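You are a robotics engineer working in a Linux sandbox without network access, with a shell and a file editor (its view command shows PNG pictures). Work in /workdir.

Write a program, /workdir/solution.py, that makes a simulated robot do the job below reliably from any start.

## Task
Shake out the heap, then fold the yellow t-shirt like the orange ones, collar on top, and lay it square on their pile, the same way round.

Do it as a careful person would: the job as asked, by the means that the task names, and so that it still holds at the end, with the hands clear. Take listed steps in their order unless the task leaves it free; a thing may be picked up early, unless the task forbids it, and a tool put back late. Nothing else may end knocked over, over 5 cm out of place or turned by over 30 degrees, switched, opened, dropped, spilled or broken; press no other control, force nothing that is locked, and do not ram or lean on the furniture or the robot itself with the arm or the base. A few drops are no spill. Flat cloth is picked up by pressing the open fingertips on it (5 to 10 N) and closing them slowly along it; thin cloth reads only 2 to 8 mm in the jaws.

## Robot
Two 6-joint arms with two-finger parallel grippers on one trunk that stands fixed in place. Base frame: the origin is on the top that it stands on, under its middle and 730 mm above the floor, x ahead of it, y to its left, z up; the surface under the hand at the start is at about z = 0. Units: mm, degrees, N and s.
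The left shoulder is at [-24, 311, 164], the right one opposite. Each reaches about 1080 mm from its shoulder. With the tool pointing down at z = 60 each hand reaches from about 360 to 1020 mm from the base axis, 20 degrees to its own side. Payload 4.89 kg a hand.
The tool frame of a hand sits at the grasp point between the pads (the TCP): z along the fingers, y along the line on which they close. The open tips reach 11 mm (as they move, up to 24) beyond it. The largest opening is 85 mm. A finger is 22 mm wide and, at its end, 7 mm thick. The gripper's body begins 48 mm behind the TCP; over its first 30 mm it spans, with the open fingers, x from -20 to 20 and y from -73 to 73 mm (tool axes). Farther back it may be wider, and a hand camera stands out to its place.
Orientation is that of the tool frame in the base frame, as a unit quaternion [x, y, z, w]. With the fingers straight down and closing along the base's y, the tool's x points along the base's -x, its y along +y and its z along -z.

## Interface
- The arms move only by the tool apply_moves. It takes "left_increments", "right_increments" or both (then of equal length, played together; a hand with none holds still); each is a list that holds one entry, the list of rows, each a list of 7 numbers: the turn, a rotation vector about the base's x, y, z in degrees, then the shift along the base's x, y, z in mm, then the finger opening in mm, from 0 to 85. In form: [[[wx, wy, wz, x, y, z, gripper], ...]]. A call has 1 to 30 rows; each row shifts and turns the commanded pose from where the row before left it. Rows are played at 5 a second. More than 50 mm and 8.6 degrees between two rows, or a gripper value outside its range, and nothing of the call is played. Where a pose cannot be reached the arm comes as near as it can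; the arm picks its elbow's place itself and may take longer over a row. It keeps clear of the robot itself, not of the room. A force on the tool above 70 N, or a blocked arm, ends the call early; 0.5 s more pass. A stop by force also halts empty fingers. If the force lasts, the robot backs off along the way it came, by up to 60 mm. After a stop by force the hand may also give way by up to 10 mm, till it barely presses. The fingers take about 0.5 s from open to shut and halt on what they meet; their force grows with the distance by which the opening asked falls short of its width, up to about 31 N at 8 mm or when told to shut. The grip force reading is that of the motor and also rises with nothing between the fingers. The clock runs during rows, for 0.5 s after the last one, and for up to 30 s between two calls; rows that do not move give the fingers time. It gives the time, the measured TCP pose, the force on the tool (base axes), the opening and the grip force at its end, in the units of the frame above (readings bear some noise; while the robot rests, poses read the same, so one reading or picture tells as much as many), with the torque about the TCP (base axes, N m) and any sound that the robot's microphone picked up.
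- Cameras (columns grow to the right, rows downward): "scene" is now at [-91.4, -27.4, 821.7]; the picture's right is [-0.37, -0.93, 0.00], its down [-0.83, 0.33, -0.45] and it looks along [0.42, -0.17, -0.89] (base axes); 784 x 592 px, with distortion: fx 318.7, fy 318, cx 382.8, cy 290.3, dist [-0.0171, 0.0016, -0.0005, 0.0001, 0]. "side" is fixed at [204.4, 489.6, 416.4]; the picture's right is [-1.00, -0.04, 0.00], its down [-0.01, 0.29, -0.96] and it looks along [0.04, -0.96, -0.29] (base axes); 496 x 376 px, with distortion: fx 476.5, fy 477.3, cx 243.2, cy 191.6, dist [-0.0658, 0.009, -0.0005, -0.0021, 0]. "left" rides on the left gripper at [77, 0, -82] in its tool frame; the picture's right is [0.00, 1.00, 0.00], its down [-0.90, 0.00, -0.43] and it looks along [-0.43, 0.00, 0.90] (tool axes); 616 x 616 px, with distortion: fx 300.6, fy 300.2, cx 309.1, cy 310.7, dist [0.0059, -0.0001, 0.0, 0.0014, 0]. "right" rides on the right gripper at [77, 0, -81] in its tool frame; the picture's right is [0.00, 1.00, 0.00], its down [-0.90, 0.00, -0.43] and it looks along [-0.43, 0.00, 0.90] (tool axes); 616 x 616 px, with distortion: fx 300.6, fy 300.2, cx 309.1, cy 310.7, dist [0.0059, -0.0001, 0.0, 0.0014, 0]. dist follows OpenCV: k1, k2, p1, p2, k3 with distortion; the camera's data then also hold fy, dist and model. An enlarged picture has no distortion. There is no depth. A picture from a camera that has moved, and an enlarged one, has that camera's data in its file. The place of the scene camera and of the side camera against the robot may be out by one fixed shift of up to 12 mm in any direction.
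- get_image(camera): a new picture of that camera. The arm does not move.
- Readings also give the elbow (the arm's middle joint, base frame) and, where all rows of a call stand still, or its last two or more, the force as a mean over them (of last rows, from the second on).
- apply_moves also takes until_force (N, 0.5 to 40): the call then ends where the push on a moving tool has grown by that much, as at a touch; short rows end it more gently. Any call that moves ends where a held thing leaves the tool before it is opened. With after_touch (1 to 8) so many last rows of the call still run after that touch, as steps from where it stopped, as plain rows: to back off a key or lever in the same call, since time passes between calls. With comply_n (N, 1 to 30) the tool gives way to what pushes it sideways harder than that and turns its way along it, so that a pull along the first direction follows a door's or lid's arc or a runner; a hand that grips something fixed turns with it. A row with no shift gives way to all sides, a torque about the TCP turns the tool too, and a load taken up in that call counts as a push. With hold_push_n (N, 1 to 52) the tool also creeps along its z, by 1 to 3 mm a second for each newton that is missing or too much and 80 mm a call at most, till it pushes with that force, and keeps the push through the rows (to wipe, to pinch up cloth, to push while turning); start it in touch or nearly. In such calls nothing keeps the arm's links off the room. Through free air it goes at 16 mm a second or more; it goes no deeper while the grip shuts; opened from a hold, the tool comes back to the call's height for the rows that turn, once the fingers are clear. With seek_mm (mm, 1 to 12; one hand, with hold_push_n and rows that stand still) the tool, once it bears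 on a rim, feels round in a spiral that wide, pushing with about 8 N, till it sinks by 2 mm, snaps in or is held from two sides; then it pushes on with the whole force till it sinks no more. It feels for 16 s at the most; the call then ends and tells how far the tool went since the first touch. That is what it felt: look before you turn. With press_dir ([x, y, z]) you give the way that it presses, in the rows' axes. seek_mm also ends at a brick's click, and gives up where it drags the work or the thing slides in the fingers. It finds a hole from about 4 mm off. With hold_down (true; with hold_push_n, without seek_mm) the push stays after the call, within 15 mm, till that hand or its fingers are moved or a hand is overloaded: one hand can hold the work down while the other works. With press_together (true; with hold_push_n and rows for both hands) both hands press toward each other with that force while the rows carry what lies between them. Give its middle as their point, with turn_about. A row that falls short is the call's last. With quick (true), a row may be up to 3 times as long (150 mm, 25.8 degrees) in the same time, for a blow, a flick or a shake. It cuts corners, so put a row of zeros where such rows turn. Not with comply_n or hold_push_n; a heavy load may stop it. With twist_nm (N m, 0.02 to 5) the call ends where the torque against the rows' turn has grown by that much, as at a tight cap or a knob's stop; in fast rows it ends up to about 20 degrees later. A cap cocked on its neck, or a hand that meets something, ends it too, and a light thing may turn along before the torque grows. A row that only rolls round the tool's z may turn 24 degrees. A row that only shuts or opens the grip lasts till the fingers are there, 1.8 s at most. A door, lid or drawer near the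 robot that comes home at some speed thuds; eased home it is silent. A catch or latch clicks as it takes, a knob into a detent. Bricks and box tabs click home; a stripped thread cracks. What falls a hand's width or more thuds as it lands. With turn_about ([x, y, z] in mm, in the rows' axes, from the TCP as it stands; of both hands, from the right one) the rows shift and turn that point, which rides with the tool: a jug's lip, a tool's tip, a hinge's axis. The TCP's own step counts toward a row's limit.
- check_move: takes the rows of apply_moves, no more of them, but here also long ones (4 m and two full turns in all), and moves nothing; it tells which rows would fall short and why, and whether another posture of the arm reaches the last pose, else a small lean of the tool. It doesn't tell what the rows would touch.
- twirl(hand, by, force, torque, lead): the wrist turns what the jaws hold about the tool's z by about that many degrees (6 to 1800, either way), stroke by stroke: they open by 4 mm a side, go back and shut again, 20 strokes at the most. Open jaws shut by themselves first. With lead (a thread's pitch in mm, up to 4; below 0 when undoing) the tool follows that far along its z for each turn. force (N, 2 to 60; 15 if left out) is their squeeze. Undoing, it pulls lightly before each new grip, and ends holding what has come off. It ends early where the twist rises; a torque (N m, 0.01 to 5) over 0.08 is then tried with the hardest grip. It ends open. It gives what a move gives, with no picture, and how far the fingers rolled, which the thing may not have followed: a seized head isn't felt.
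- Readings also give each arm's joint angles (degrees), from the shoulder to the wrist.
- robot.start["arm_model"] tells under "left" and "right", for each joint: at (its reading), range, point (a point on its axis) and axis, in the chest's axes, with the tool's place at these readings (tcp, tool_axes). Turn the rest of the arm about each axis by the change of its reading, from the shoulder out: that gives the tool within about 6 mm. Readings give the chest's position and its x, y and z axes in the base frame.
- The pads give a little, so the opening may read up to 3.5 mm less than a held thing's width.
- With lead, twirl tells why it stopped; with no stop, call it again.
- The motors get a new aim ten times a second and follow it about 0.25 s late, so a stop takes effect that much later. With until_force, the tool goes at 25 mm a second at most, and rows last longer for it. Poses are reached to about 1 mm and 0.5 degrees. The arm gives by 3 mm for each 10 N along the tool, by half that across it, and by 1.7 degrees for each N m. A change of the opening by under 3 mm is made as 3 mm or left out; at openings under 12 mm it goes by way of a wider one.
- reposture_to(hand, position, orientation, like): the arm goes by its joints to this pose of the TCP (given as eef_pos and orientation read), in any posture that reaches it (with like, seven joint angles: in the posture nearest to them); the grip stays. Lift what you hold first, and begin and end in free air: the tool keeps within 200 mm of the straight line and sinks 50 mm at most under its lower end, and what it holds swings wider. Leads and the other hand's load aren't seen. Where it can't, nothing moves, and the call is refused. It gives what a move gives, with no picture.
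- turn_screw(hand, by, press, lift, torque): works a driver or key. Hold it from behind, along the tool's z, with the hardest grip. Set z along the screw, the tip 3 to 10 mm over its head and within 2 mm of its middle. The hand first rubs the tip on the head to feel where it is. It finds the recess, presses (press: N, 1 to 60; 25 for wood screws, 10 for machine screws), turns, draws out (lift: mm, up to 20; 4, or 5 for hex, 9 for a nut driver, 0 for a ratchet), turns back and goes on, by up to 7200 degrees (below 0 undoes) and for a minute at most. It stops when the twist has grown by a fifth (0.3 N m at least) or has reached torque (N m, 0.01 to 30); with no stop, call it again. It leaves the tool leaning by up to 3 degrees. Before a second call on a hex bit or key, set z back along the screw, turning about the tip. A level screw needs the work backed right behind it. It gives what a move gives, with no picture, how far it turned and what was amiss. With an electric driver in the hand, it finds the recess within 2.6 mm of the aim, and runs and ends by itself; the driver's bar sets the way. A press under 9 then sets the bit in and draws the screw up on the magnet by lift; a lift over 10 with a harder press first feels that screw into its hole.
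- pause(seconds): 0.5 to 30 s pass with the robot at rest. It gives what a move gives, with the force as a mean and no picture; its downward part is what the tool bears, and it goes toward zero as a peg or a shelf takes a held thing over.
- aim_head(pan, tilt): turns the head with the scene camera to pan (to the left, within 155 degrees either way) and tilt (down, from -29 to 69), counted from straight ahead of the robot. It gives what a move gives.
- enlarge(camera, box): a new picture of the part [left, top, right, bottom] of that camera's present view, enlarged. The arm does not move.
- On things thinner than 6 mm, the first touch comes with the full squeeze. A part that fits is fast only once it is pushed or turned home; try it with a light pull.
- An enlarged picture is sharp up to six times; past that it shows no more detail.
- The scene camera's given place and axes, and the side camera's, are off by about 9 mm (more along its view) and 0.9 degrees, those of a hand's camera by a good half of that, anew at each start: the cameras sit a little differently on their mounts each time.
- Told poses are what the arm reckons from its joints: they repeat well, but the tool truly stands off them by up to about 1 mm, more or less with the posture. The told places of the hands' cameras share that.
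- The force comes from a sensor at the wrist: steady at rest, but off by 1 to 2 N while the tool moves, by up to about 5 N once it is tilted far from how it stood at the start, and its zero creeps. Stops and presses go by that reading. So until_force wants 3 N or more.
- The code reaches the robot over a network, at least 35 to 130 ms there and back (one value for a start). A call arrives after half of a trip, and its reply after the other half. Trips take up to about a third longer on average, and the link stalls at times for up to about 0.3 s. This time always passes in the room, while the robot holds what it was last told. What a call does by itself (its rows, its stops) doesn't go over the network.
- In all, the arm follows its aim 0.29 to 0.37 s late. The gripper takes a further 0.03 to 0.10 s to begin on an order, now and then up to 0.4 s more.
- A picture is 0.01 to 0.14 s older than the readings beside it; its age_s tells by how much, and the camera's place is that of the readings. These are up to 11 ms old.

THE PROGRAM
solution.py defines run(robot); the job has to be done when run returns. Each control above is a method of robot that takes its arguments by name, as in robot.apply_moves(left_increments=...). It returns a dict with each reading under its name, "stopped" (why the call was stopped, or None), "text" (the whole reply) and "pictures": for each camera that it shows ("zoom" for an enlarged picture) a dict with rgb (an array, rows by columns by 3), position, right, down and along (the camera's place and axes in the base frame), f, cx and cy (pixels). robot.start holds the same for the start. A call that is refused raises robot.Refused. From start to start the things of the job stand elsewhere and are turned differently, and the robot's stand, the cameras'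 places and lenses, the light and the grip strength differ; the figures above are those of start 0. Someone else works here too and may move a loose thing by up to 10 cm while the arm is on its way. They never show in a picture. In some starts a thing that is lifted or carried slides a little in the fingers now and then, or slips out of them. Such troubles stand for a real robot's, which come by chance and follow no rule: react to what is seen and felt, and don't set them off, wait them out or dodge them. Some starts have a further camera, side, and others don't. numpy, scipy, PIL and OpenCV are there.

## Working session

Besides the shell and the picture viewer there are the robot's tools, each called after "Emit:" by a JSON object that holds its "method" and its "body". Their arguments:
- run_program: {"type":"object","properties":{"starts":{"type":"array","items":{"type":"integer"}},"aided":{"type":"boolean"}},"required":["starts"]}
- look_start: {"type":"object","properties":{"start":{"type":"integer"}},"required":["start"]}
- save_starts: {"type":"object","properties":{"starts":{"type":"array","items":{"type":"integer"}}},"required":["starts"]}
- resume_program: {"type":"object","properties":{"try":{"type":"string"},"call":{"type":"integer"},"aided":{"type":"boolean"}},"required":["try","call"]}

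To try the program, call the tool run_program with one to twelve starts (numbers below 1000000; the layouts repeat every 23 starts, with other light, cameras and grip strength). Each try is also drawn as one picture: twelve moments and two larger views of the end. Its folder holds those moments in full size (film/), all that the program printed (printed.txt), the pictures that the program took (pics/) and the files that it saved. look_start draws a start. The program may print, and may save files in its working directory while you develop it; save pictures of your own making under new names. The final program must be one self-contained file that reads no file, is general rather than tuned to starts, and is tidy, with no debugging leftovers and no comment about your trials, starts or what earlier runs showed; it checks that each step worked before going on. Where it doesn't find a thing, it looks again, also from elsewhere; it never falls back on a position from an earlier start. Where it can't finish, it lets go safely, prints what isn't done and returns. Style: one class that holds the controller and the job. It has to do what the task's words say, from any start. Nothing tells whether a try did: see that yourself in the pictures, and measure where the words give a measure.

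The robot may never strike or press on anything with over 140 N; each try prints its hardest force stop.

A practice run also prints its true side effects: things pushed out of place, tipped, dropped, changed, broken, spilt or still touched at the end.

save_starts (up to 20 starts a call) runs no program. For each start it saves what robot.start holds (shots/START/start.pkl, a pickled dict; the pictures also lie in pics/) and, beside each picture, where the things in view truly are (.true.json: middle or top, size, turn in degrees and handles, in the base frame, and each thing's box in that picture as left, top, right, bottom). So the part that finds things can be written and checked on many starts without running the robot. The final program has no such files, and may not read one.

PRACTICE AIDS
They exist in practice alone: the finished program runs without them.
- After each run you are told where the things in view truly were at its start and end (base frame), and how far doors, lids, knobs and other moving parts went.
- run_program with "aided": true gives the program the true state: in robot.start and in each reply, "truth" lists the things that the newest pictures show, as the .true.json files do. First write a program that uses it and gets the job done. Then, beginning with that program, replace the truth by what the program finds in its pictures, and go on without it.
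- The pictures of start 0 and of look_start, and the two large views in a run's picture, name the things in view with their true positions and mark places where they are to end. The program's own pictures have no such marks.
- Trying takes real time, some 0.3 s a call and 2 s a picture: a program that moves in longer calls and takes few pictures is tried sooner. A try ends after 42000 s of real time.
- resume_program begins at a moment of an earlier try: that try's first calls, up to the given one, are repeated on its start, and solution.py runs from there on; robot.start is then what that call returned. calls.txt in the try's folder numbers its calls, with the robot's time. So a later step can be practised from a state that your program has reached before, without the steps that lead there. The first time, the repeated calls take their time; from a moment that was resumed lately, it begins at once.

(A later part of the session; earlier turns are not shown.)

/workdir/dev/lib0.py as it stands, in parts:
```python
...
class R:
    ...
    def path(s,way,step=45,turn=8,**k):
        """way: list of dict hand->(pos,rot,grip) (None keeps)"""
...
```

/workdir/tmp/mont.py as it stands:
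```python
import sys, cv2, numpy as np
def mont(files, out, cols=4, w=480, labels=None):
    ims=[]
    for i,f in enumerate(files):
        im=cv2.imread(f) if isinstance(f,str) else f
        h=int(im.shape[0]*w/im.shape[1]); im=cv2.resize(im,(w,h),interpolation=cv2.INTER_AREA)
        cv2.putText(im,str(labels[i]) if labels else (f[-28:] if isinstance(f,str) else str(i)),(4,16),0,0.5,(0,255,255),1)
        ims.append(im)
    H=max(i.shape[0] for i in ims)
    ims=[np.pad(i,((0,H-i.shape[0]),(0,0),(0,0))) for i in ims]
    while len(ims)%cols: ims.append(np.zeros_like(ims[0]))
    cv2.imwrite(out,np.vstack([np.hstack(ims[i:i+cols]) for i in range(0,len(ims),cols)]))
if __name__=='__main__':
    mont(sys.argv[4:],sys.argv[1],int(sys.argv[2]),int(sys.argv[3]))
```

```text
start 9: the program ran to its end; ended at 21 s after 17 calls; force stops 0; side effects: child tee is still touched; picture: runs/005_start9/film.png
truly, at the start (base frame, mm): yellow t-shirt middle [283.0, -137.0, 35.0], its own corners (two of the hem, then the upper outer ends) [[288.0, -56.0, 2.0], [306.0, -132.0, 1.0], [185.0, -153.0, 1.0], [356.0, -76.0, 3.0]], the middle of its top edge [230.0, -228.0, 2.0], 17% lying open
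truly, at the end (base frame, mm): yellow t-shirt middle [497.0, -38.0, 34.0], its own corners (two of the hem, then the upper outer ends) [[480.0, -47.0, 10.0], [499.0, 1.0, 16.0], [468.0, 61.0, 58.0], [476.0, -142.0, 1.0]], the middle of its top edge [493.0, -104.0, 12.0], 18% lying open; blue shorts middle [502.0, 333.0, 33.0], its own corners (two of the hem, then the upper outer ends) [[554.0, 324.0, 1.0], [549.0, 441.0, 1.0], [441.0, 456.0, 3.0], [414.0, 306.0, 3.0]], the middle of its top edge [485.0, 411.0, 1.0], 18% lying open; folded orange t-shirt middle [226.0, 205.0, 37.0], turned -75.0 degrees; folded orange t-shirt middle [229.0, 204.0, 16.0], turned -78.0 degrees; laundry board middle [227.0, 198.0, 3.0], turned -77.0 degrees
era': 'left'} real 1.6]
[get_image {'camera': 'right'} real 1.2]
[get_image {'camera': 'scene'} real 1.6]
[apply_moves real 8.2 clock 6.4] stop=None pics=[]
     left [400.8, 329.4, 430.3] F [0.1, -0.1, 0.4] gap 85.3 0.0 q [-7.5, -20.7, 0.0, 94.2, 73.6, 89.9, -7.6]
     right [196.5, -151.3, 200.0] F [0.3, 0.2, 0.3] gap 60.3 0.0 q [36.9, -29.6, 0.0, 133.1, 103.3, 90.2, 37.1]
[get_image {'camera': 'right'} real 1.5]
wall 1798643848.5073566
[apply_moves real 31.5 clock 8.4] stop=None pics=[]
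     left [400.8, 329.2, 430.2] F [0.2, 0.0, 0.3] gap 85.3 0.0 q [-7.4, -20.7, 0.0, 94.3, 73.6, 90.1, -7.4]
     right [197.4, -150.2, 21.2] F [-0.7, 1.6, 12.1] gap 61.9 4.2 q [36.5, -7.1, 0.0, 152.6, 145.8, 89.7, 36.6]
[apply_moves real 152.6 clock 10.9] stop=None pics=[]
     left [400.8, 329.1, 430.3] F [0.1, -0.3, 0.5] gap 85.3 0.0 q [-7.4, -20.6, 0.0, 94.3, 73.6, 90.1, -7.4]
     right [198.3, -150.0, 27.3] F [1.6, 3.3, 17.3] gap 8.3 16.7 q [36.5, -8.5, 0.0, 152.3, 144.5, 89.7, 36.6]
[apply_moves real 224.7 clock 15.0] stop=None pics=[]
     left [401.0, 329.0, 429.9] F [-0.7, 0.7, -0.2] gap 85.3 0.0 q [-7.4, -20.6, 0.0, 94.3, 73.7, 90.1, -7.5]
     right [397.8, -401.8, 643.3] F [0.0, 0.5, -1.0] gap 8.1 16.1 q [-19.7, -5.4, 0.0, 45.7, 39.9, 90.7, -19.7]
[aim_head {'pan': -35, 'tilt': 45} real 67.6]
[get_image {'camera': 'scene'} real 7.5]
  TRUTH {'name': 'yellow t-shirt', 'centre': [430.0, -397.0, 491.0], 'corners': [[346.0, -335.0, 464.0], [435.0, -483.0, 552.0], [467.0, -487.0, 549.0], [441.0, -301.0, 254.0]], 'top_z': 652.0, 'own_corners': [[419.0, -357.0, 453.0], [428.0, -388.0, 521.0], [385.0, -401.0, 621.0], [443.0, -313.0, 244.0]], 'lies_open': 0.1, 'neck': [441.0, -353.0, 396.0]}
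[get_image {'camera': 'right'} real 7.4]
[get_image {'camera': 'side'} real 6.3]
[apply_moves real 202.4 clock 20.6] stop=None pics=[]
     left [401.0, 329.0, 429.9] F [0.0, 0.7, -0.4] gap 85.3 0.1 q [-7.3, -20.6, 0.0, 94.3, 73.7, 90.1, -7.4]
     right [480.4, 59.9, 80.6] F [0.1, -0.4, 0.2] gap 8.1 16.6 q [36.8, 28.1, 0.0, 95.1, 122.3, 90.4, 36.8]
[get_image {'camera': 'scene'} real 5.0]
  TRUTH {'name': 'yellow t-shirt', 'centre': [497.0, -38.0, 34.0], 'corners': [[461.0, 67.0, 59.0], [480.0, -228.0, 8.0], [511.0, -238.0, 7.0], [511.0, 86.0, 36.0]], 'top_z': 102.0, 'own_corners': [[480.0, -47.0, 10.0], [499.0, 1.0, 16.0], [468.0, 61.0, 58.0], [476.0, -142.0, 1.0]], 'lies_open': 0.18, 'neck': [493.0, -104.0, 12.0]}
[get_image {'camera': 'left'} real 6.5]
wall 1798644559.8990083

start 10: the program ran to its end; ended at 18 s after 17 calls; force stops 1, the hardest at 127 N; side effects: child tee is still touched; picture: runs/005_start10/film.png
truly, at the start (base frame, mm): yellow t-shirt middle [283.0, -137.0, 35.0], its own corners (two of the hem, then the upper outer ends) [[288.0, -56.0, 2.0], [306.0, -132.0, 1.0], [185.0, -153.0, 1.0], [356.0, -76.0, 3.0]], the middle of its top edge [230.0, -228.0, 2.0], 17% lying open; folded orange t-shirt middle [244.0, 128.0, 37.0], turned -90.0 degrees; folded orange t-shirt middle [242.0, 119.0, 16.0], turned -93.0 degrees; laundry board middle [243.0, 121.0, 3.0], turned -91.0 degrees; blue shorts middle [502.0, 333.0, 33.0], its own corners (two of the hem, then the upper outer ends) [[554.0, 324.0, 1.0], [549.0, 441.0, 1.0], [441.0, 456.0, 3.0], [414.0, 306.0, 3.0]], the middle of its top edge [485.0, 411.0, 1.0], 18% lying open
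truly, at the end (base frame, mm): yellow t-shirt middle [498.0, -48.0, 31.0], its own corners (two of the hem, then the upper outer ends) [[407.0, -7.0, 43.0], [485.0, -11.0, 23.0], [455.0, 59.0, 51.0], [461.0, -99.0, 2.0]], the middle of its top edge [441.0, -149.0, 9.0], 21% lying open; folded orange t-shirt middle [244.0, 128.0, 37.0], turned -90.0 degrees; folded orange t-shirt middle [242.0, 119.0, 16.0], turned -93.0 degrees; laundry board middle [243.0, 121.0, 3.0], turned -91.0 degrees; blue shorts middle [502.0, 333.0, 33.0], its own corners (two of the hem, then the upper outer ends) [[554.0, 324.0, 1.0], [549.0, 441.0, 1.0], [441.0, 456.0, 3.0], [414.0, 306.0, 3.0]], the middle of its top edge [485.0, 411.0, 1.0], 18% lying open
.6]
clock: 9.4
left_eef_pos: [400.7, 330.4, 431.3]
left_orientation: [0.0, 1.0, 0.0, 0.0]
left_force: [-0.4, 0.0, 0.1]
left_moment: [-0.01, -0.05, 0.0]
left_finger_gap: 85.3
left_grasp_force: 0.1
left_joint angles: [-7.6, -20.7, 0.0, 94.2, 73.5, 90.0, -7.6]
left_elbow: [-88.1, 393.0, 562.1]
right_eef_pos: [197.8, -149.6, 29.5]
right_orientation: [0.0, 1.0, 0.007, 0.007]
right_force: [-1.9, -1.2, 10.7]
right_moment: [-0.1, -0.07, -0.03]
right_finger_gap: 10.5
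right_grasp_force: 1.3
right_joint angles: [36.7, -9.1, 0.0, 152.4, 144.4, 89.8, 36.6]
right_elbow: [2.0, -454.0, 584.0]
right joints allow a turn about the tool's z of: [130.0, -210.0]
chest position: [-0.0, -0.2, 163.8]
chest axes: [[1.0, 0.0, 0.0], [0.0, 1.0, -0.0001], [0.0, 0.0001, 1.0]]
head pan, tilt: [-20.0, 61.9]
stops so far: 1, the hardest at 127 N
stopped in row 2 (right hand): the force on the tool passed its limit at 127 N (the readings are from after the stop); the commanded pose is now the measured one
[apply_moves real 128.5 clock 11.7] stop=None pics=[]
     left [400.7, 330.3, 431.3] F [-0.4, 0.4, -0.1] gap 85.3 0.2 q [-7.6, -20.7, 0.0, 94.2, 73.5, 90.0, -7.5]
     right [401.3, -399.4, 668.9] F [-1.1, 0.1, -0.4] gap 5.1 26.9 q [-19.7, -1.2, 0.0, 35.9, 34.6, 89.9, -19.9]
[aim_head {'pan': -35, 'tilt': 45} real 57.1]
[get_image {'camera': 'scene'} real 5.9]
  TRUTH {'name': 'yellow t-shirt', 'centre': [429.0, -388.0, 508.0], 'corners': [[348.0, -348.0, 496.0], [418.0, -461.0, 486.0], [500.0, -443.0, 527.0], [429.0, -258.0, 302.0]], 'top_z': 674.0, 'own_corners': [[360.0, -399.0, 486.0], [424.0, -381.0, 527.0], [375.0, -405.0, 640.0], [427.0, -271.0, 288.0]], 'lies_open': 0.11, 'neck': [400.0, -375.0, 390.0]}
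[get_image {'camera': 'right'} real 6.4]
[get_image {'camera': 'side'} real 6.4]
[apply_moves real 217.0 clock 17.6] stop=None pics=[]
     left [400.6, 330.4, 431.3] F [-0.3, 0.7, -0.2] gap 85.3 0.0 q [-7.6, -20.7, 0.0, 94.2, 73.5, 90.0, -7.5]
     right [480.1, 60.3, 79.1] F [-0.7, 0.5, 0.7] gap 5.1 26.6 q [36.6, 27.9, 0.0, 96.0, 123.7, 89.8, 36.4]
[get_image {'camera': 'scene'} real 6.8]
  TRUTH {'name': 'yellow t-shirt', 'centre': [498.0, -48.0, 31.0], 'corners': [[406.0, 34.0, 17.0], [466.0, -232.0, 15.0], [515.0, -204.0, 18.0], [512.0, 75.0, 44.0]], 'top_z': 89.0, 'own_corners': [[407.0, -7.0, 43.0], [485.0, -11.0, 23.0], [454.0, 59.0, 50.0], [461.0, -99.0, 2.0]], 'lies_open': 0.21, 'neck': [441.0, -149.0, 9.0]}
[get_image {'camera': 'left'} real 7.6]
wall 1798644350.9301112

start 12: the program ran to its end; ended at 23 s after 17 calls; force stops 0; side effects: child tee is still touched; picture: runs/005_start12/film.png
truly, at the start (base frame, mm): yellow t-shirt middle [283.0, -137.0, 35.0], its own corners (two of the hem, then the upper outer ends) [[288.0, -56.0, 2.0], [306.0, -132.0, 1.0], [185.0, -153.0, 1.0], [356.0, -76.0, 3.0]], the middle of its top edge [230.0, -228.0, 2.0], 17% lying open
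truly, at the end (base frame, mm): yellow t-shirt middle [438.0, -84.0, 26.0], its own corners (two of the hem, then the upper outer ends) [[508.0, -68.0, 2.0], [454.0, -33.0, 2.0], [463.0, 81.0, 44.0], [484.0, -261.0, 4.0]], the middle of its top edge [437.0, -114.0, 2.0], 28% lying open; folded orange t-shirt middle [237.0, 152.0, 37.0], turned -88.0 degrees; folded orange t-shirt middle [235.0, 144.0, 16.0], turned -91.0 degrees; laundry board middle [236.0, 145.0, 3.0], turned -89.0 degrees; blue shorts middle [502.0, 333.0, 33.0], its own corners (two of the hem, then the upper outer ends) [[554.0, 324.0, 1.0], [549.0, 441.0, 1.0], [441.0, 456.0, 3.0], [414.0, 306.0, 3.0]], the middle of its top edge [485.0, 411.0, 1.0], 18% lying open
amera': 'left'} real 1.5]
[get_image {'camera': 'right'} real 1.4]
[get_image {'camera': 'scene'} real 1.4]
[apply_moves real 7.1 clock 7.6] stop=None pics=[]
     left [400.2, 330.9, 430.5] F [0.1, 0.2, 0.1] gap 85.1 0.0 q [-7.8, -20.8, 0.0, 94.3, 73.4, 89.9, -7.8]
     right [196.4, -151.3, 199.6] F [0.1, -0.1, 0.0] gap 40.5 0.1 q [36.9, -29.5, 0.0, 133.1, 103.3, 90.3, -52.9]
[get_image {'camera': 'right'} real 1.7]
wall 1798643825.487055
[apply_moves real 47.3 clock 9.7] stop=None pics=[]
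     left [400.1, 330.7, 430.5] F [0.0, 0.3, 0.1] gap 85.1 0.1 q [-7.6, -20.8, 0.0, 94.3, 73.5, 90.0, -7.6]
     right [199.8, -151.1, 27.9] F [3.9, -1.9, 17.5] gap 42.0 5.1 q [36.8, -8.5, 0.0, 152.2, 144.5, 90.5, -52.9]
[apply_moves real 170.8 clock 12.0] stop=None pics=[]
     left [400.0, 330.6, 430.5] F [0.0, 0.2, 0.0] gap 85.1 0.0 q [-7.6, -20.8, 0.0, 94.3, 73.5, 90.0, -7.6]
     right [195.8, -149.5, 29.9] F [-7.2, -2.1, 43.2] gap 4.8 7.6 q [37.1, -9.1, 0.0, 152.1, 143.5, 90.0, -52.9]
[apply_moves real 195.8 clock 16.5] stop=None pics=[]
     left [400.2, 330.9, 430.4] F [0.0, 0.2, 0.2] gap 85.1 0.0 q [-7.7, -20.8, 0.0, 94.3, 73.5, 90.0, -7.7]
     right [398.7, -401.5, 657.4] F [0.1, 0.0, -1.2] gap 3.2 24.6 q [-20.5, -3.2, 0.0, 40.3, 36.6, 89.5, -20.4]
[aim_head {'pan': -35, 'tilt': 45} real 46.9]
[get_image {'camera': 'scene'} real 5.3]
  TRUTH {'name': 'yellow t-shirt', 'centre': [386.0, -403.0, 464.0], 'corners': [[342.0, -332.0, 329.0], [322.0, -470.0, 541.0], [486.0, -402.0, 311.0], [404.0, -307.0, 416.0]], 'top_z': 647.0, 'own_corners': [[458.0, -363.0, 450.0], [424.0, -352.0, 493.0], [399.0, -375.0, 637.0], [465.0, -416.0, 224.0]], 'lies_open': 0.1, 'neck': [389.0, -328.0, 368.0]}
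[get_image {'camera': 'right'} real 6.1]
[get_image {'camera': 'side'} real 5.5]
[apply_moves real 174.1 clock 22.5] stop=None pics=[]
     left [400.2, 331.0, 430.4] F [0.0, 0.1, 0.2] gap 85.1 0.0 q [-7.7, -20.8, 0.0, 94.3, 73.5, 90.0, -7.7]
     right [480.2, 59.9, 80.4] F [0.0, -0.9, -0.6] gap 3.6 25.1 q [36.4, 27.6, 0.0, 96.2, 123.8, 89.4, 36.6]
[get_image {'camera': 'scene'} real 5.8]
  TRUTH {'name': 'yellow t-shirt', 'centre': [438.0, -84.0, 26.0], 'corners': [[370.0, -252.0, 3.0], [499.0, -274.0, 5.0], [520.0, 75.0, 22.0], [444.0, 73.0, 68.0]], 'top_z': 75.0, 'own_corners': [[508.0, -68.0, 2.0], [454.0, -33.0, 2.0], [463.0, 81.0, 44.0], [484.0, -261.0, 4.0]], 'lies_open': 0.28, 'neck': [437.0, -114.0, 2.0]}
[get_image {'camera': 'left'} real 7.0]
wall 1798644490.0462933

start 14: the program ran to its end; ended at 22 s after 17 calls; force stops 0; side effects: child tee is still touched; picture: runs/005_start14/film.png
truly, at the start (base frame, mm): yellow t-shirt middle [283.0, -137.0, 35.0], its own corners (two of the hem, then the upper outer ends) [[288.0, -56.0, 2.0], [306.0, -132.0, 1.0], [185.0, -153.0, 1.0], [356.0, -76.0, 3.0]], the middle of its top edge [230.0, -228.0, 2.0], 17% lying open; folded orange t-shirt middle [267.0, 136.0, 37.0], turned -91.0 degrees; folded orange t-shirt middle [265.0, 126.0, 16.0], turned -94.0 degrees; laundry board middle [266.0, 130.0, 3.0], turned -93.0 degrees
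truly, at the end (base frame, mm): yellow t-shirt middle [499.0, -42.0, 35.0], its own corners (two of the hem, then the upper outer ends) [[483.0, -39.0, 5.0], [509.0, -3.0, 23.0], [475.0, 61.0, 53.0], [506.0, -130.0, 1.0]], the middle of its top edge [478.0, -112.0, 11.0], 18% lying open; folded orange t-shirt middle [267.0, 136.0, 37.0], turned -91.0 degrees; folded orange t-shirt middle [265.0, 126.0, 16.0], turned -94.0 degrees; laundry board middle [266.0, 130.0, 3.0], turned -93.0 degrees; blue shorts middle [502.0, 333.0, 33.0], its own corners (two of the hem, then the upper outer ends) [[554.0, 324.0, 1.0], [549.0, 441.0, 1.0], [441.0, 456.0, 3.0], [414.0, 306.0, 3.0]], the middle of its top edge [485.0, 411.0, 1.0], 18% lying open
t'} real 1.6]
[get_image {'camera': 'right'} real 1.2]
[get_image {'camera': 'scene'} real 1.6]
[apply_moves real 8.2 clock 7.6] stop=None pics=[]
     left [400.2, 329.8, 431.0] F [0.3, -0.3, -0.2] gap 85.3 0.0 q [-7.6, -20.7, 0.0, 94.2, 73.4, 89.9, -7.6]
     right [196.3, -150.7, 200.5] F [-0.5, -1.2, 0.0] gap 49.7 0.0 q [36.4, -30.0, 0.0, 133.2, 103.3, 89.6, 36.5]
[get_image {'camera': 'right'} real 1.5]
wall 1798643827.7476187
[apply_moves real 25.6 clock 9.6] stop=None pics=[]
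     left [400.2, 329.9, 431.0] F [0.0, -0.5, -0.4] gap 85.3 0.1 q [-7.6, -20.7, 0.0, 94.2, 73.5, 89.9, -7.6]
     right [196.8, -151.4, 25.1] F [-0.3, -1.0, 4.0] gap 50.0 0.1 q [36.2, -8.3, 0.0, 152.5, 144.4, 89.5, 36.2]
[apply_moves real 119.5 clock 11.8] stop=None pics=[]
     left [400.2, 329.8, 431.0] F [0.1, -0.3, -0.2] gap 85.3 0.1 q [-7.6, -20.7, 0.0, 94.2, 73.4, 89.9, -7.6]
     right [197.4, -150.5, 28.4] F [0.4, 1.1, 4.3] gap 7.6 29.1 q [36.5, -8.8, 0.0, 152.1, 143.6, 89.8, 36.4]
[apply_moves real 237.3 clock 15.9] stop=None pics=[]
     left [400.4, 330.0, 430.8] F [-0.1, -0.4, -0.5] gap 85.3 0.0 q [-7.6, -20.7, 0.0, 94.2, 73.5, 89.9, -7.6]
     right [399.5, -400.7, 648.5] F [0.1, -0.7, -1.7] gap 7.6 28.8 q [-19.9, -4.7, 0.0, 44.1, 39.2, 90.0, -19.6]
[aim_head {'pan': -35, 'tilt': 45} real 70.7]
[get_image {'camera': 'scene'} real 7.9]
  TRUTH {'name': 'yellow t-shirt', 'centre': [434.0, -388.0, 500.0], 'corners': [[383.0, -280.0, 488.0], [425.0, -475.0, 553.0], [454.0, -486.0, 551.0], [453.0, -273.0, 275.0]], 'top_z': 660.0, 'own_corners': [[425.0, -345.0, 465.0], [431.0, -394.0, 538.0], [396.0, -401.0, 621.0], [452.0, -284.0, 265.0]], 'lies_open': 0.1, 'neck': [446.0, -343.0, 406.0]}
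[get_image {'camera': 'right'} real 9.3]
[get_image {'camera': 'side'} real 8.1]
[apply_moves real 230.6 clock 22.0] stop=None pics=[]
     left [400.0, 330.7, 430.7] F [-0.3, -0.2, -0.3] gap 85.3 0.1 q [-7.7, -20.8, 0.0, 94.3, 73.5, 90.0, -7.7]
     right [479.7, 61.1, 80.3] F [0.0, -0.4, -0.2] gap 7.6 28.4 q [36.8, 27.8, 0.0, 95.8, 123.3, 90.1, 37.1]
[get_image {'camera': 'scene'} real 7.2]
  TRUTH {'name': 'yellow t-shirt', 'centre': [499.0, -42.0, 35.0], 'corners': [[460.0, -209.0, 16.0], [507.0, -241.0, 7.0], [527.0, 68.0, 51.0], [462.0, 72.0, 54.0]], 'top_z': 99.0, 'own_corners': [[483.0, -39.0, 5.0], [509.0, -3.0, 23.0], [475.0, 61.0, 53.0], [506.0, -130.0, 1.0]], 'lies_open': 0.18, 'neck': [478.0, -112.0, 11.0]}
[get_image {'camera': 'left'} real 7.4]
wall 1798644551.1579618

start 15: the program ran to its end; ended at 22 s after 17 calls; force stops 0; side effects: child tee is still touched; picture: runs/005_start15/film.png
truly, at the start (base frame, mm): yellow t-shirt middle [283.0, -137.0, 35.0], its own corners (two of the hem, then the upper outer ends) [[288.0, -56.0, 2.0], [306.0, -132.0, 1.0], [185.0, -153.0, 1.0], [356.0, -76.0, 3.0]], the middle of its top edge [230.0, -228.0, 2.0], 17% lying open; blue shorts middle [502.0, 333.0, 33.0], its own corners (two of the hem, then the upper outer ends) [[554.0, 324.0, 1.0], [549.0, 441.0, 1.0], [441.0, 456.0, 3.0], [414.0, 306.0, 3.0]], the middle of its top edge [485.0, 411.0, 1.0], 18% lying open
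truly, at the end (base frame, mm): yellow t-shirt middle [516.0, -21.0, 34.0], its own corners (two of the hem, then the upper outer ends) [[432.0, -7.0, 31.0], [494.0, 10.0, 29.0], [469.0, 56.0, 49.0], [486.0, -91.0, 3.0]], the middle of its top edge [468.0, -105.0, 18.0], 21% lying open; blue shorts middle [502.0, 333.0, 33.0], its own corners (two of the hem, then the upper outer ends) [[554.0, 324.0, 1.0], [549.0, 441.0, 1.0], [441.0, 456.0, 3.0], [414.0, 306.0, 3.0]], the middle of its top edge [485.0, 411.0, 1.0], 18% lying open; folded orange t-shirt middle [217.0, 193.0, 37.0], turned -87.0 degrees; folded orange t-shirt middle [216.0, 187.0, 16.0], turned -90.0 degrees; laundry board middle [216.0, 186.0, 3.0], turned -88.0 degrees
: 'left'} real 1.5]
[get_image {'camera': 'right'} real 1.2]
[get_image {'camera': 'scene'} real 1.7]
[apply_moves real 7.9 clock 6.2] stop=None pics=[]
     left [399.6, 329.5, 430.2] F [0.0, -0.4, -0.1] gap 85.3 0.1 q [-7.6, -20.8, 0.0, 94.4, 73.5, 89.9, -7.5]
     right [196.9, -151.2, 200.1] F [0.2, 0.0, 0.1] gap 85.3 0.1 q [36.8, -29.7, 0.0, 133.2, 103.5, 90.1, 36.8]
[get_image {'camera': 'right'} real 1.5]
wall 1798643848.7889895
[apply_moves real 35.6 clock 8.4] stop=None pics=[]
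     left [399.7, 329.3, 430.2] F [0.3, -0.2, 0.1] gap 85.3 0.0 q [-7.4, -20.8, 0.0, 94.4, 73.6, 90.0, -7.4]
     right [198.0, -149.9, 13.2] F [-1.7, 0.4, 10.1] gap 86.4 3.3 q [36.5, -5.0, 0.0, 153.1, 148.4, 89.8, 36.7]
[apply_moves real 183.1 clock 11.5] stop=None pics=[]
     left [399.6, 329.1, 430.4] F [0.1, -1.3, 0.9] gap 85.3 0.1 q [-7.4, -20.8, 0.0, 94.4, 73.6, 90.0, -7.4]
     right [197.2, -151.1, 27.2] F [-8.3, -4.6, 36.8] gap 7.5 33.9 q [36.3, -8.8, 0.0, 152.5, 144.3, 89.7, 36.3]
[apply_moves real 191.4 clock 14.7] stop=None pics=[]
     left [399.8, 329.5, 430.1] F [0.5, 0.3, -0.3] gap 85.3 0.1 q [-7.5, -20.8, 0.0, 94.4, 73.6, 90.0, -7.4]
     right [398.6, -400.3, 664.5] F [-0.2, -0.3, -0.5] gap 7.5 34.1 q [-19.5, -2.1, 0.0, 37.9, 35.6, 90.6, -19.3]
[aim_head {'pan': -35, 'tilt': 45} real 75.4]
[get_image {'camera': 'scene'} real 5.5]
  TRUTH {'name': 'yellow t-shirt', 'centre': [440.0, -393.0, 533.0], 'corners': [[348.0, -365.0, 526.0], [481.0, -471.0, 583.0], [513.0, -434.0, 538.0], [457.0, -278.0, 394.0]], 'top_z': 688.0, 'own_corners': [[385.0, -403.0, 508.0], [422.0, -393.0, 564.0], [387.0, -404.0, 633.0], [460.0, -305.0, 293.0]], 'lies_open': 0.1, 'neck': [403.0, -388.0, 427.0]}
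[get_image {'camera': 'right'} real 7.4]
[get_image {'camera': 'side'} real 5.4]
[apply_moves real 267.1 clock 21.4] stop=None pics=[]
     left [399.7, 329.5, 430.2] F [0.2, 0.3, -0.2] gap 85.3 0.1 q [-7.5, -20.8, 0.0, 94.4, 73.6, 90.0, -7.4]
     right [480.7, 60.0, 80.1] F [-0.5, 0.0, 0.3] gap 7.5 33.5 q [36.7, 28.0, 0.0, 95.5, 122.9, 90.1, 36.9]
[get_image {'camera': 'scene'} real 5.3]
  TRUTH {'name': 'yellow t-shirt', 'centre': [516.0, -21.0, 34.0], 'corners': [[428.0, 52.0, 22.0], [514.0, -220.0, 16.0], [546.0, -186.0, 8.0], [517.0, 84.0, 46.0]], 'top_z': 106.0, 'own_corners': [[432.0, -7.0, 31.0], [494.0, 10.0, 29.0], [469.0, 56.0, 49.0], [486.0, -91.0, 3.0]], 'lies_open': 0.21, 'neck': [468.0, -105.0, 18.0]}
[get_image {'camera': 'left'} real 4.9]
wall 1798644629.854736

start 2: the program ran to its end; ended at 22 s after 17 calls; force stops 0; side effects: child tee is still touched; picture: runs/005_start2/film.png
truly, at the start (base frame, mm): yellow t-shirt middle [263.0, -119.0, 35.0], its own corners (two of the hem, then the upper outer ends) [[259.0, -200.0, 2.0], [240.0, -124.0, 1.0], [361.0, -102.0, 1.0], [190.0, -180.0, 3.0]], the middle of its top edge [316.0, -28.0, 1.0], 17% lying open; folded orange t-shirt middle [274.0, 109.0, 37.0], turned -88.0 degrees; folded orange t-shirt middle [272.0, 102.0, 16.0], turned -90.0 degrees; laundry board middle [273.0, 103.0, 3.0], turned -89.0 degrees; blue shorts middle [502.0, 333.0, 33.0], its own corners (two of the hem, then the upper outer ends) [[554.0, 324.0, 1.0], [549.0, 441.0, 1.0], [441.0, 456.0, 3.0], [414.0, 306.0, 3.0]], the middle of its top edge [485.0, 411.0, 1.0], 18% lying open
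truly, at the end (base frame, mm): yellow t-shirt middle [414.0, -34.0, 28.0], its own corners (two of the hem, then the upper outer ends) [[489.0, -84.0, 1.0], [428.0, -34.0, 28.0], [491.0, 65.0, 47.0], [309.0, -243.0, 1.0]], the middle of its top edge [404.0, -141.0, 24.0], 27% lying open; folded orange t-shirt middle [274.0, 109.0, 37.0], turned -88.0 degrees; folded orange t-shirt middle [272.0, 102.0, 16.0], turned -90.0 degrees; laundry board middle [273.0, 103.0, 3.0], turned -89.0 degrees; blue shorts middle [502.0, 333.0, 33.0], its own corners (two of the hem, then the upper outer ends) [[554.0, 324.0, 1.0], [549.0, 441.0, 1.0], [441.0, 456.0, 3.0], [414.0, 306.0, 3.0]], the middle of its top edge [485.0, 411.0, 1.0], 18% lying open
'} real 1.5]
[get_image {'camera': 'right'} real 1.3]
[get_image {'camera': 'scene'} real 1.4]
[apply_moves real 5.4 clock 6.1] stop=None pics=[]
     left [399.9, 330.1, 431.1] F [-0.3, -1.0, -0.1] gap 85.1 0.0 q [-7.6, -20.7, 0.0, 94.2, 73.4, 89.9, -7.5]
     right [349.0, -104.6, 199.8] F [0.5, 0.0, 0.6] gap 40.5 0.1 q [29.3, -7.9, 0.0, 119.2, 111.3, 90.2, 29.4]
[get_image {'camera': 'right'} real 1.4]
wall 1798643822.8770583
[apply_moves real 57.2 clock 8.9] stop=None pics=[]
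     left [399.8, 329.6, 431.1] F [-0.4, -1.2, -0.1] gap 85.1 0.1 q [-7.4, -20.7, 0.0, 94.2, 73.4, 90.1, -7.3]
     right [350.0, -103.9, 25.7] F [-1.2, -1.9, 12.5] gap 41.1 1.8 q [29.5, 10.1, 0.0, 133.3, 143.2, 90.3, 29.6]
[apply_moves real 161.8 clock 11.2] stop=None pics=[]
     left [399.8, 329.6, 431.2] F [0.3, -0.3, -0.2] gap 85.1 0.1 q [-7.4, -20.7, 0.0, 94.2, 73.4, 90.1, -7.3]
     right [349.8, -103.7, 26.9] F [-13.5, -6.8, 56.1] gap 6.4 26.9 q [29.4, 9.8, 0.0, 133.4, 143.3, 90.1, 29.1]
[apply_moves real 231.0 clock 15.8] stop=None pics=[]
     left [399.9, 329.5, 430.7] F [-0.2, -0.3, -0.2] gap 85.1 0.0 q [-7.4, -20.7, 0.0, 94.2, 73.5, 90.1, -7.3]
     right [398.6, -400.5, 663.8] F [0.0, 0.1, -0.8] gap 5.9 26.7 q [-19.9, -2.4, 0.0, 38.3, 35.7, 90.1, -19.7]
[aim_head {'pan': -35, 'tilt': 45} real 60.3]
[get_image {'camera': 'scene'} real 6.1]
  TRUTH {'name': 'yellow t-shirt', 'centre': [364.0, -394.0, 502.0], 'corners': [[264.0, -460.0, 371.0], [322.0, -486.0, 465.0], [420.0, -340.0, 551.0], [367.0, -307.0, 513.0]], 'top_z': 665.0, 'own_corners': [[432.0, -443.0, 497.0], [363.0, -413.0, 534.0], [409.0, -397.0, 631.0], [277.0, -444.0, 271.0]], 'lies_open': 0.1, 'neck': [354.0, -429.0, 391.0]}
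[get_image {'camera': 'right'} real 6.5]
[get_image {'camera': 'side'} real 6.2]
[apply_moves real 209.9 clock 21.8] stop=None pics=[]
     left [399.9, 329.7, 430.7] F [-0.4, -0.4, -0.1] gap 85.1 0.1 q [-7.4, -20.7, 0.0, 94.2, 73.5, 90.1, -7.3]
     right [480.5, 60.6, 80.1] F [0.0, -0.3, 0.3] gap 5.9 26.9 q [36.7, 27.9, 0.0, 95.7, 123.3, 90.0, 36.8]
[get_image {'camera': 'scene'} real 6.0]
  TRUTH {'name': 'yellow t-shirt', 'centre': [414.0, -35.0, 28.0], 'corners': [[254.0, -159.0, 8.0], [310.0, -246.0, 8.0], [507.0, 58.0, 59.0], [422.0, 97.0, 51.0]], 'top_z': 93.0, 'own_corners': [[489.0, -84.0, 1.0], [428.0, -34.0, 28.0], [491.0, 64.0, 47.0], [309.0, -243.0, 1.0]], 'lies_open': 0.27, 'neck': [404.0, -141.0, 24.0]}
[get_image {'camera': 'left'} real 6.5]
wall 1798644574.2989383

start 3: the program ran to its end; ended at 20 s after 17 calls; force stops 0; side effects: child tee is still touched; picture: runs/005_start3/film.png
truly, at the start (base frame, mm): yellow t-shirt middle [263.0, -119.0, 35.0], its own corners (two of the hem, then the upper outer ends) [[259.0, -200.0, 2.0], [240.0, -124.0, 1.0], [361.0, -102.0, 1.0], [190.0, -180.0, 3.0]], the middle of its top edge [316.0, -28.0, 2.0], 17% lying open; folded orange t-shirt middle [232.0, 190.0, 37.0], turned -90.0 degrees; folded orange t-shirt middle [230.0, 181.0, 16.0], turned -92.0 degrees; laundry board middle [231.0, 183.0, 3.0], turned -91.0 degrees
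truly, at the end (base frame, mm): yellow t-shirt middle [427.0, -33.0, 32.0], its own corners (two of the hem, then the upper outer ends) [[463.0, -67.0, 2.0], [443.0, -23.0, 32.0], [493.0, 60.0, 56.0], [337.0, -228.0, 3.0]], the middle of its top edge [440.0, -139.0, 43.0], 20% lying open; folded orange t-shirt middle [232.0, 190.0, 37.0], turned -90.0 degrees; blue shorts middle [502.0, 333.0, 33.0], its own corners (two of the hem, then the upper outer ends) [[554.0, 324.0, 1.0], [549.0, 441.0, 1.0], [441.0, 456.0, 3.0], [414.0, 306.0, 3.0]], the middle of its top edge [485.0, 411.0, 1.0], 18% lying open; folded orange t-shirt middle [230.0, 181.0, 16.0], turned -92.0 degrees; laundry board middle [231.0, 183.0, 3.0], turned -91.0 degrees
'left'} real 1.7]
[get_image {'camera': 'right'} real 1.2]
[get_image {'camera': 'scene'} real 1.8]
[apply_moves real 9.2 clock 6.1] stop=None pics=[]
     left [400.4, 329.6, 429.9] F [-0.2, -0.4, -0.2] gap 85.2 0.1 q [-7.4, -20.8, 0.0, 94.4, 73.7, 90.2, -7.8]
     right [348.9, -104.4, 199.6] F [0.1, -0.2, -0.1] gap 59.7 0.1 q [29.2, -7.8, 0.0, 119.3, 111.3, 89.8, 29.2]
[get_image {'camera': 'right'} real 1.3]
wall 1798643850.0043044
[apply_moves real 30.4 clock 8.0] stop=None pics=[]
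     left [400.3, 329.7, 429.9] F [-0.1, -0.4, -0.2] gap 85.2 0.0 q [-7.4, -20.8, 0.0, 94.4, 73.7, 90.1, -7.8]
     right [350.4, -104.1, 21.7] F [-2.1, -1.4, 11.3] gap 61.2 3.9 q [29.3, 10.7, 0.0, 133.2, 143.5, 90.2, 29.5]
[apply_moves real 152.8 clock 10.5] stop=None pics=[]
     left [400.3, 329.7, 429.9] F [0.0, 0.0, -0.5] gap 85.2 0.1 q [-7.4, -20.8, 0.0, 94.4, 73.7, 90.1, -7.8]
     right [349.3, -103.9, 28.0] F [0.7, 0.2, 7.3] gap 7.5 25.2 q [29.3, 9.6, 0.0, 133.2, 142.6, 89.9, 29.2]
[apply_moves real 241.9 clock 14.6] stop=None pics=[]
     left [400.2, 329.7, 430.8] F [-0.1, 0.0, -0.3] gap 85.2 0.1 q [-7.4, -20.8, 0.0, 94.3, 73.6, 90.1, -7.8]
     right [399.9, -399.7, 642.7] F [0.0, 0.5, -1.0] gap 7.5 25.0 q [-20.0, -5.8, 0.0, 46.4, 40.7, 89.6, -19.8]
[aim_head {'pan': -35, 'tilt': 45} real 81.8]
[get_image {'camera': 'scene'} real 4.4]
  TRUTH {'name': 'yellow t-shirt', 'centre': [365.0, -380.0, 496.0], 'corners': [[336.0, -490.0, 466.0], [410.0, -467.0, 500.0], [427.0, -315.0, 550.0], [325.0, -297.0, 279.0]], 'top_z': 658.0, 'own_corners': [[409.0, -420.0, 473.0], [378.0, -409.0, 526.0], [414.0, -400.0, 618.0], [313.0, -394.0, 250.0]], 'lies_open': 0.11, 'neck': [364.0, -411.0, 390.0]}
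[get_image {'camera': 'right'} real 5.6]
[get_image {'camera': 'side'} real 4.3]
[apply_moves real 217.1 clock 20.2] stop=None pics=[]
     left [400.2, 329.8, 430.0] F [0.1, -0.1, 0.2] gap 85.2 0.0 q [-7.4, -20.8, 0.0, 94.4, 73.7, 90.2, -7.8]
     right [479.4, 60.3, 80.6] F [0.0, 0.2, 0.0] gap 7.5 24.3 q [36.7, 27.6, 0.0, 96.2, 123.8, 90.0, 36.9]
[get_image {'camera': 'scene'} real 4.5]
  TRUTH {'name': 'yellow t-shirt', 'centre': [427.0, -33.0, 32.0], 'corners': [[335.0, -239.0, 12.0], [370.0, -242.0, 10.0], [502.0, 64.0, 59.0], [442.0, 95.0, 49.0]], 'top_z': 97.0, 'own_corners': [[463.0, -67.0, 2.0], [443.0, -23.0, 32.0], [493.0, 60.0, 56.0], [337.0, -228.0, 3.0]], 'lies_open': 0.2, 'neck': [439.0, -139.0, 43.0]}
[get_image {'camera': 'left'} real 4.7]
wall 1798644597.4468374

start 7: the program ran to its end; ended at 21 s after 17 calls; force stops 1, the hardest at 98 N; side effects: child tee is still touched; picture: runs/005_start7/film.png
truly, at the start (base frame, mm): yellow t-shirt middle [263.0, -119.0, 35.0], its own corners (two of the hem, then the upper outer ends) [[259.0, -200.0, 2.0], [240.0, -124.0, 1.0], [361.0, -102.0, 1.0], [190.0, -180.0, 3.0]], the middle of its top edge [316.0, -28.0, 2.0], 17% lying open
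truly, at the end (base frame, mm): yellow t-shirt middle [465.0, -68.0, 23.0], its own corners (two of the hem, then the upper outer ends) [[377.0, -93.0, 35.0], [478.0, -86.0, 59.0], [493.0, 54.0, 75.0], [352.0, -218.0, 5.0]], the middle of its top edge [471.0, -193.0, 19.0], 29% lying open; blue shorts middle [502.0, 333.0, 33.0], its own corners (two of the hem, then the upper outer ends) [[554.0, 324.0, 1.0], [549.0, 441.0, 1.0], [441.0, 456.0, 3.0], [414.0, 306.0, 3.0]], the middle of its top edge [485.0, 411.0, 1.0], 18% lying open; folded orange t-shirt middle [207.0, 169.0, 37.0], turned -87.0 degrees; folded orange t-shirt middle [206.0, 163.0, 16.0], turned -90.0 degrees; laundry board middle [206.0, 162.0, 3.0], turned -88.0 degrees
clock: 12.0
left_eef_pos: [399.0, 330.0, 430.7]
left_orientation: [0.0, 1.0, 0.0, 0.0]
left_force: [0.1, -0.3, 0.5]
left_moment: [0.0, 0.04, 0.0]
left_finger_gap: 85.1
left_grasp_force: 0.1
left_joint angles: [-7.6, -20.9, 0.0, 94.4, 73.5, 90.0, -7.6]
left_elbow: [-89.1, 393.1, 561.0]
right_eef_pos: [350.7, -103.1, 30.5]
right_orientation: [-0.707, 0.708, 0.002, 0.001]
right_force: [-1.1, -1.3, 13.0]
right_moment: [-0.04, 0.25, 0.0]
right_finger_gap: 3.1
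right_grasp_force: 5.3
right_joint angles: [29.2, 9.4, 0.0, 133.0, 142.4, 89.8, -60.7]
right_elbow: [117.0, -380.2, 583.0]
right joints allow a turn about the tool's z of: [230.0, -110.0]
chest position: [0.1, -0.1, 163.9]
chest axes: [[1.0, 0.0, 0.0003], [0.0, 1.0, 0.0002], [-0.0003, -0.0002, 1.0]]
head pan, tilt: [-20.1, 62.0]
stops so far: 1, the hardest at 98 N
stopped in row 2 (right hand): the force on the tool passed its limit at 98 N (the readings are from after the stop); the commanded pose is now the measured one
[apply_moves real 112.6 clock 14.4] stop=None pics=[]
     left [399.2, 330.1, 430.5] F [0.0, 0.0, 0.1] gap 85.1 0.1 q [-7.6, -20.9, 0.0, 94.4, 73.5, 90.0, -7.6]
     right [400.3, -400.1, 668.7] F [-0.3, -0.2, -1.2] gap 3.1 5.2 q [-20.0, -1.4, 0.0, 36.2, 34.8, 89.7, -20.3]
[aim_head {'pan': -35, 'tilt': 45} real 50.3]
[get_image {'camera': 'scene'} real 7.6]
  TRUTH {'name': 'yellow t-shirt', 'centre': [408.0, -393.0, 469.0], 'corners': [[316.0, -365.0, 236.0], [346.0, -462.0, 446.0], [445.0, -477.0, 419.0], [461.0, -328.0, 536.0]], 'top_z': 653.0, 'own_corners': [[331.0, -439.0, 465.0], [405.0, -463.0, 499.0], [413.0, -423.0, 645.0], [329.0, -369.0, 235.0]], 'lies_open': 0.11, 'neck': [423.0, -463.0, 370.0]}
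[get_image {'camera': 'right'} real 6.7]
[get_image {'camera': 'side'} real 6.6]
[apply_moves real 182.6 clock 20.6] stop=None pics=[]
     left [399.2, 330.2, 430.5] F [0.2, -0.2, 0.0] gap 85.1 0.0 q [-7.6, -20.9, 0.0, 94.4, 73.5, 90.0, -7.6]
     right [480.7, 60.9, 80.0] F [0.5, -0.1, 0.4] gap 2.8 4.7 q [36.7, 27.9, 0.0, 95.8, 123.5, 89.9, 36.5]
[get_image {'camera': 'scene'} real 8.6]
  TRUTH {'name': 'yellow t-shirt', 'centre': [465.0, -68.0, 23.0], 'corners': [[432.0, 48.0, 36.0], [338.0, -233.0, 10.0], [528.0, -231.0, 19.0], [516.0, 71.0, 51.0]], 'top_z': 84.0, 'own_corners': [[377.0, -93.0, 35.0], [478.0, -86.0, 59.0], [493.0, 54.0, 75.0], [352.0, -218.0, 5.0]], 'lies_open': 0.29, 'neck': [471.0, -193.0, 19.0]}
[get_image {'camera': 'left'} real 8.4]
wall 1798644479.426087

start 8: the program ran to its end; ended at 20 s after 17 calls; force stops 0; side effects: child tee is still touched; picture: runs/005_start8/film.png
truly, at the start (base frame, mm): yellow t-shirt middle [263.0, -119.0, 35.0], its own corners (two of the hem, then the upper outer ends) [[259.0, -200.0, 2.0], [240.0, -124.0, 1.0], [361.0, -102.0, 1.0], [190.0, -180.0, 3.0]], the middle of its top edge [316.0, -28.0, 2.0], 17% lying open; blue shorts middle [502.0, 333.0, 33.0], its own corners (two of the hem, then the upper outer ends) [[554.0, 324.0, 1.0], [549.0, 441.0, 1.0], [441.0, 456.0, 3.0], [414.0, 306.0, 3.0]], the middle of its top edge [485.0, 411.0, 1.0], 18% lying open; folded orange t-shirt middle [230.0, 216.0, 37.0], turned -94.0 degrees
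truly, at the end (base frame, mm): yellow t-shirt middle [411.0, -39.0, 29.0], its own corners (two of the hem, then the upper outer ends) [[466.0, -93.0, 5.0], [431.0, -28.0, 31.0], [512.0, 64.0, 26.0], [297.0, -228.0, 3.0]], the middle of its top edge [418.0, -128.0, 30.0], 25% lying open; blue shorts middle [502.0, 333.0, 33.0], its own corners (two of the hem, then the upper outer ends) [[554.0, 324.0, 1.0], [549.0, 441.0, 1.0], [441.0, 456.0, 3.0], [414.0, 306.0, 3.0]], the middle of its top edge [485.0, 411.0, 1.0], 18% lying open; folded orange t-shirt middle [230.0, 216.0, 37.0], turned -94.0 degrees; folded orange t-shirt middle [227.0, 204.0, 16.0], turned -97.0 degrees; laundry board middle [228.0, 209.0, 3.0], turned -95.0 degrees
'left'} real 1.5]
[get_image {'camera': 'right'} real 1.2]
[get_image {'camera': 'scene'} real 1.4]
[apply_moves real 8.2 clock 6.2] stop=None pics=[]
     left [399.6, 329.6, 429.9] F [-0.1, 0.3, 0.0] gap 85.2 0.0 q [-7.6, -20.8, 0.0, 94.4, 73.6, 89.9, -7.6]
     right [349.1, -104.5, 199.5] F [0.4, 0.5, -0.4] gap 29.6 0.0 q [29.4, -7.8, 0.0, 119.2, 111.4, 90.2, 29.5]
[get_image {'camera': 'right'} real 1.3]
wall 1798643849.4041944
[apply_moves real 39.4 clock 8.2] stop=None pics=[]
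     left [399.6, 329.4, 429.9] F [-0.3, -0.6, 0.0] gap 85.2 0.0 q [-7.5, -20.8, 0.0, 94.4, 73.6, 90.0, -7.5]
     right [349.6, -103.3, 27.9] F [-2.0, -1.4, 12.4] gap 30.4 1.8 q [29.4, 9.7, 0.0, 133.2, 142.9, 90.1, 29.6]
[apply_moves real 79.3 clock 9.3] stop=None pics=[]
     left [399.6, 329.3, 430.0] F [0.0, -0.6, -0.2] gap 85.2 0.1 q [-7.5, -20.8, 0.0, 94.4, 73.6, 90.0, -7.5]
     right [350.9, -103.6, 28.3] F [2.3, -1.3, 19.3] gap 6.0 15.0 q [29.2, 9.7, 0.0, 133.1, 142.8, 90.0, 29.3]
[apply_moves real 232.8 clock 14.0] stop=None pics=[]
     left [399.7, 329.3, 429.8] F [-0.2, -0.6, 0.2] gap 85.2 0.1 q [-7.5, -20.8, 0.0, 94.4, 73.6, 90.0, -7.4]
     right [398.8, -400.8, 660.3] F [0.3, -0.2, -1.0] gap 4.0 33.2 q [-20.0, -3.1, 0.0, 39.9, 36.7, 90.0, -20.0]
[aim_head {'pan': -35, 'tilt': 45} real 56.5]
[get_image {'camera': 'scene'} real 4.4]
  TRUTH {'name': 'yellow t-shirt', 'centre': [366.0, -399.0, 499.0], 'corners': [[289.0, -483.0, 293.0], [353.0, -496.0, 471.0], [415.0, -330.0, 540.0], [360.0, -312.0, 507.0]], 'top_z': 668.0, 'own_corners': [[417.0, -454.0, 488.0], [369.0, -404.0, 524.0], [433.0, -412.0, 621.0], [296.0, -473.0, 277.0]], 'lies_open': 0.1, 'neck': [378.0, -430.0, 377.0]}
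[get_image {'camera': 'right'} real 4.7]
[get_image {'camera': 'side'} real 3.9]
[apply_moves real 217.6 clock 19.8] stop=None pics=[]
     left [399.7, 329.4, 429.8] F [-0.5, -0.3, 0.1] gap 85.2 0.1 q [-7.5, -20.8, 0.0, 94.4, 73.6, 90.0, -7.4]
     right [479.4, 60.8, 80.5] F [0.6, -0.3, -0.3] gap 4.0 33.5 q [36.8, 27.8, 0.0, 95.9, 123.6, 90.0, 36.8]
[get_image {'camera': 'scene'} real 3.1]
  TRUTH {'name': 'yellow t-shirt', 'centre': [411.0, -39.0, 29.0], 'corners': [[282.0, -231.0, 20.0], [456.0, -153.0, 22.0], [513.0, 69.0, 42.0], [423.0, 89.0, 61.0]], 'top_z': 96.0, 'own_corners': [[466.0, -93.0, 5.0], [431.0, -28.0, 31.0], [512.0, 65.0, 26.0], [297.0, -228.0, 3.0]], 'lies_open': 0.25, 'neck': [418.0, -128.0, 30.0]}
[get_image {'camera': 'left'} real 4.4]
wall 1798644495.4672725
```

```bash
cd /workdir; ls runs/005_start0/pics | grep png | tr '\n' ' '; python3 - <<'E'
import sys; sys.path.insert(0,'tmp')
import cv2, glob
from mont import mont
ims=[];L=[]
for i in [0,9,12,2,7,10]:
    P=f'runs/005_start{i}/pics/'
    sc=sorted(glob.glob(P+'*scene.png')); 
    a=cv2.imread(sc[-2]); ims.append(a[0:400,250:650]); L.append(i)
for i in [0,9,12,2,7,10]:
    P=f'runs/005_start{i}/pics/'
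    a=cv2.imread(sorted(glob.glob(P+'*right.png'))[-1]); ims.append(a); L.append(i)
for i in [0,9,12,2,7,10]:
    P=f'runs/005_start{i}/pics/'
    a=cv2.imread(sorted(glob.glob(P+'*scene.png'))[-1]); ims.append(a[150:450,150:450]); L.append(i)
mont(ims,'tmp/m1.png',6,330,L)
E
```

```text
000_left.png 000_right.png 000_scene.png 000_side.png 003_left.png 004_right.png 005_scene.png 007_right.png 014_scene.png 015_right.png 016_side.png 018_scene.png 019_left.png 
```

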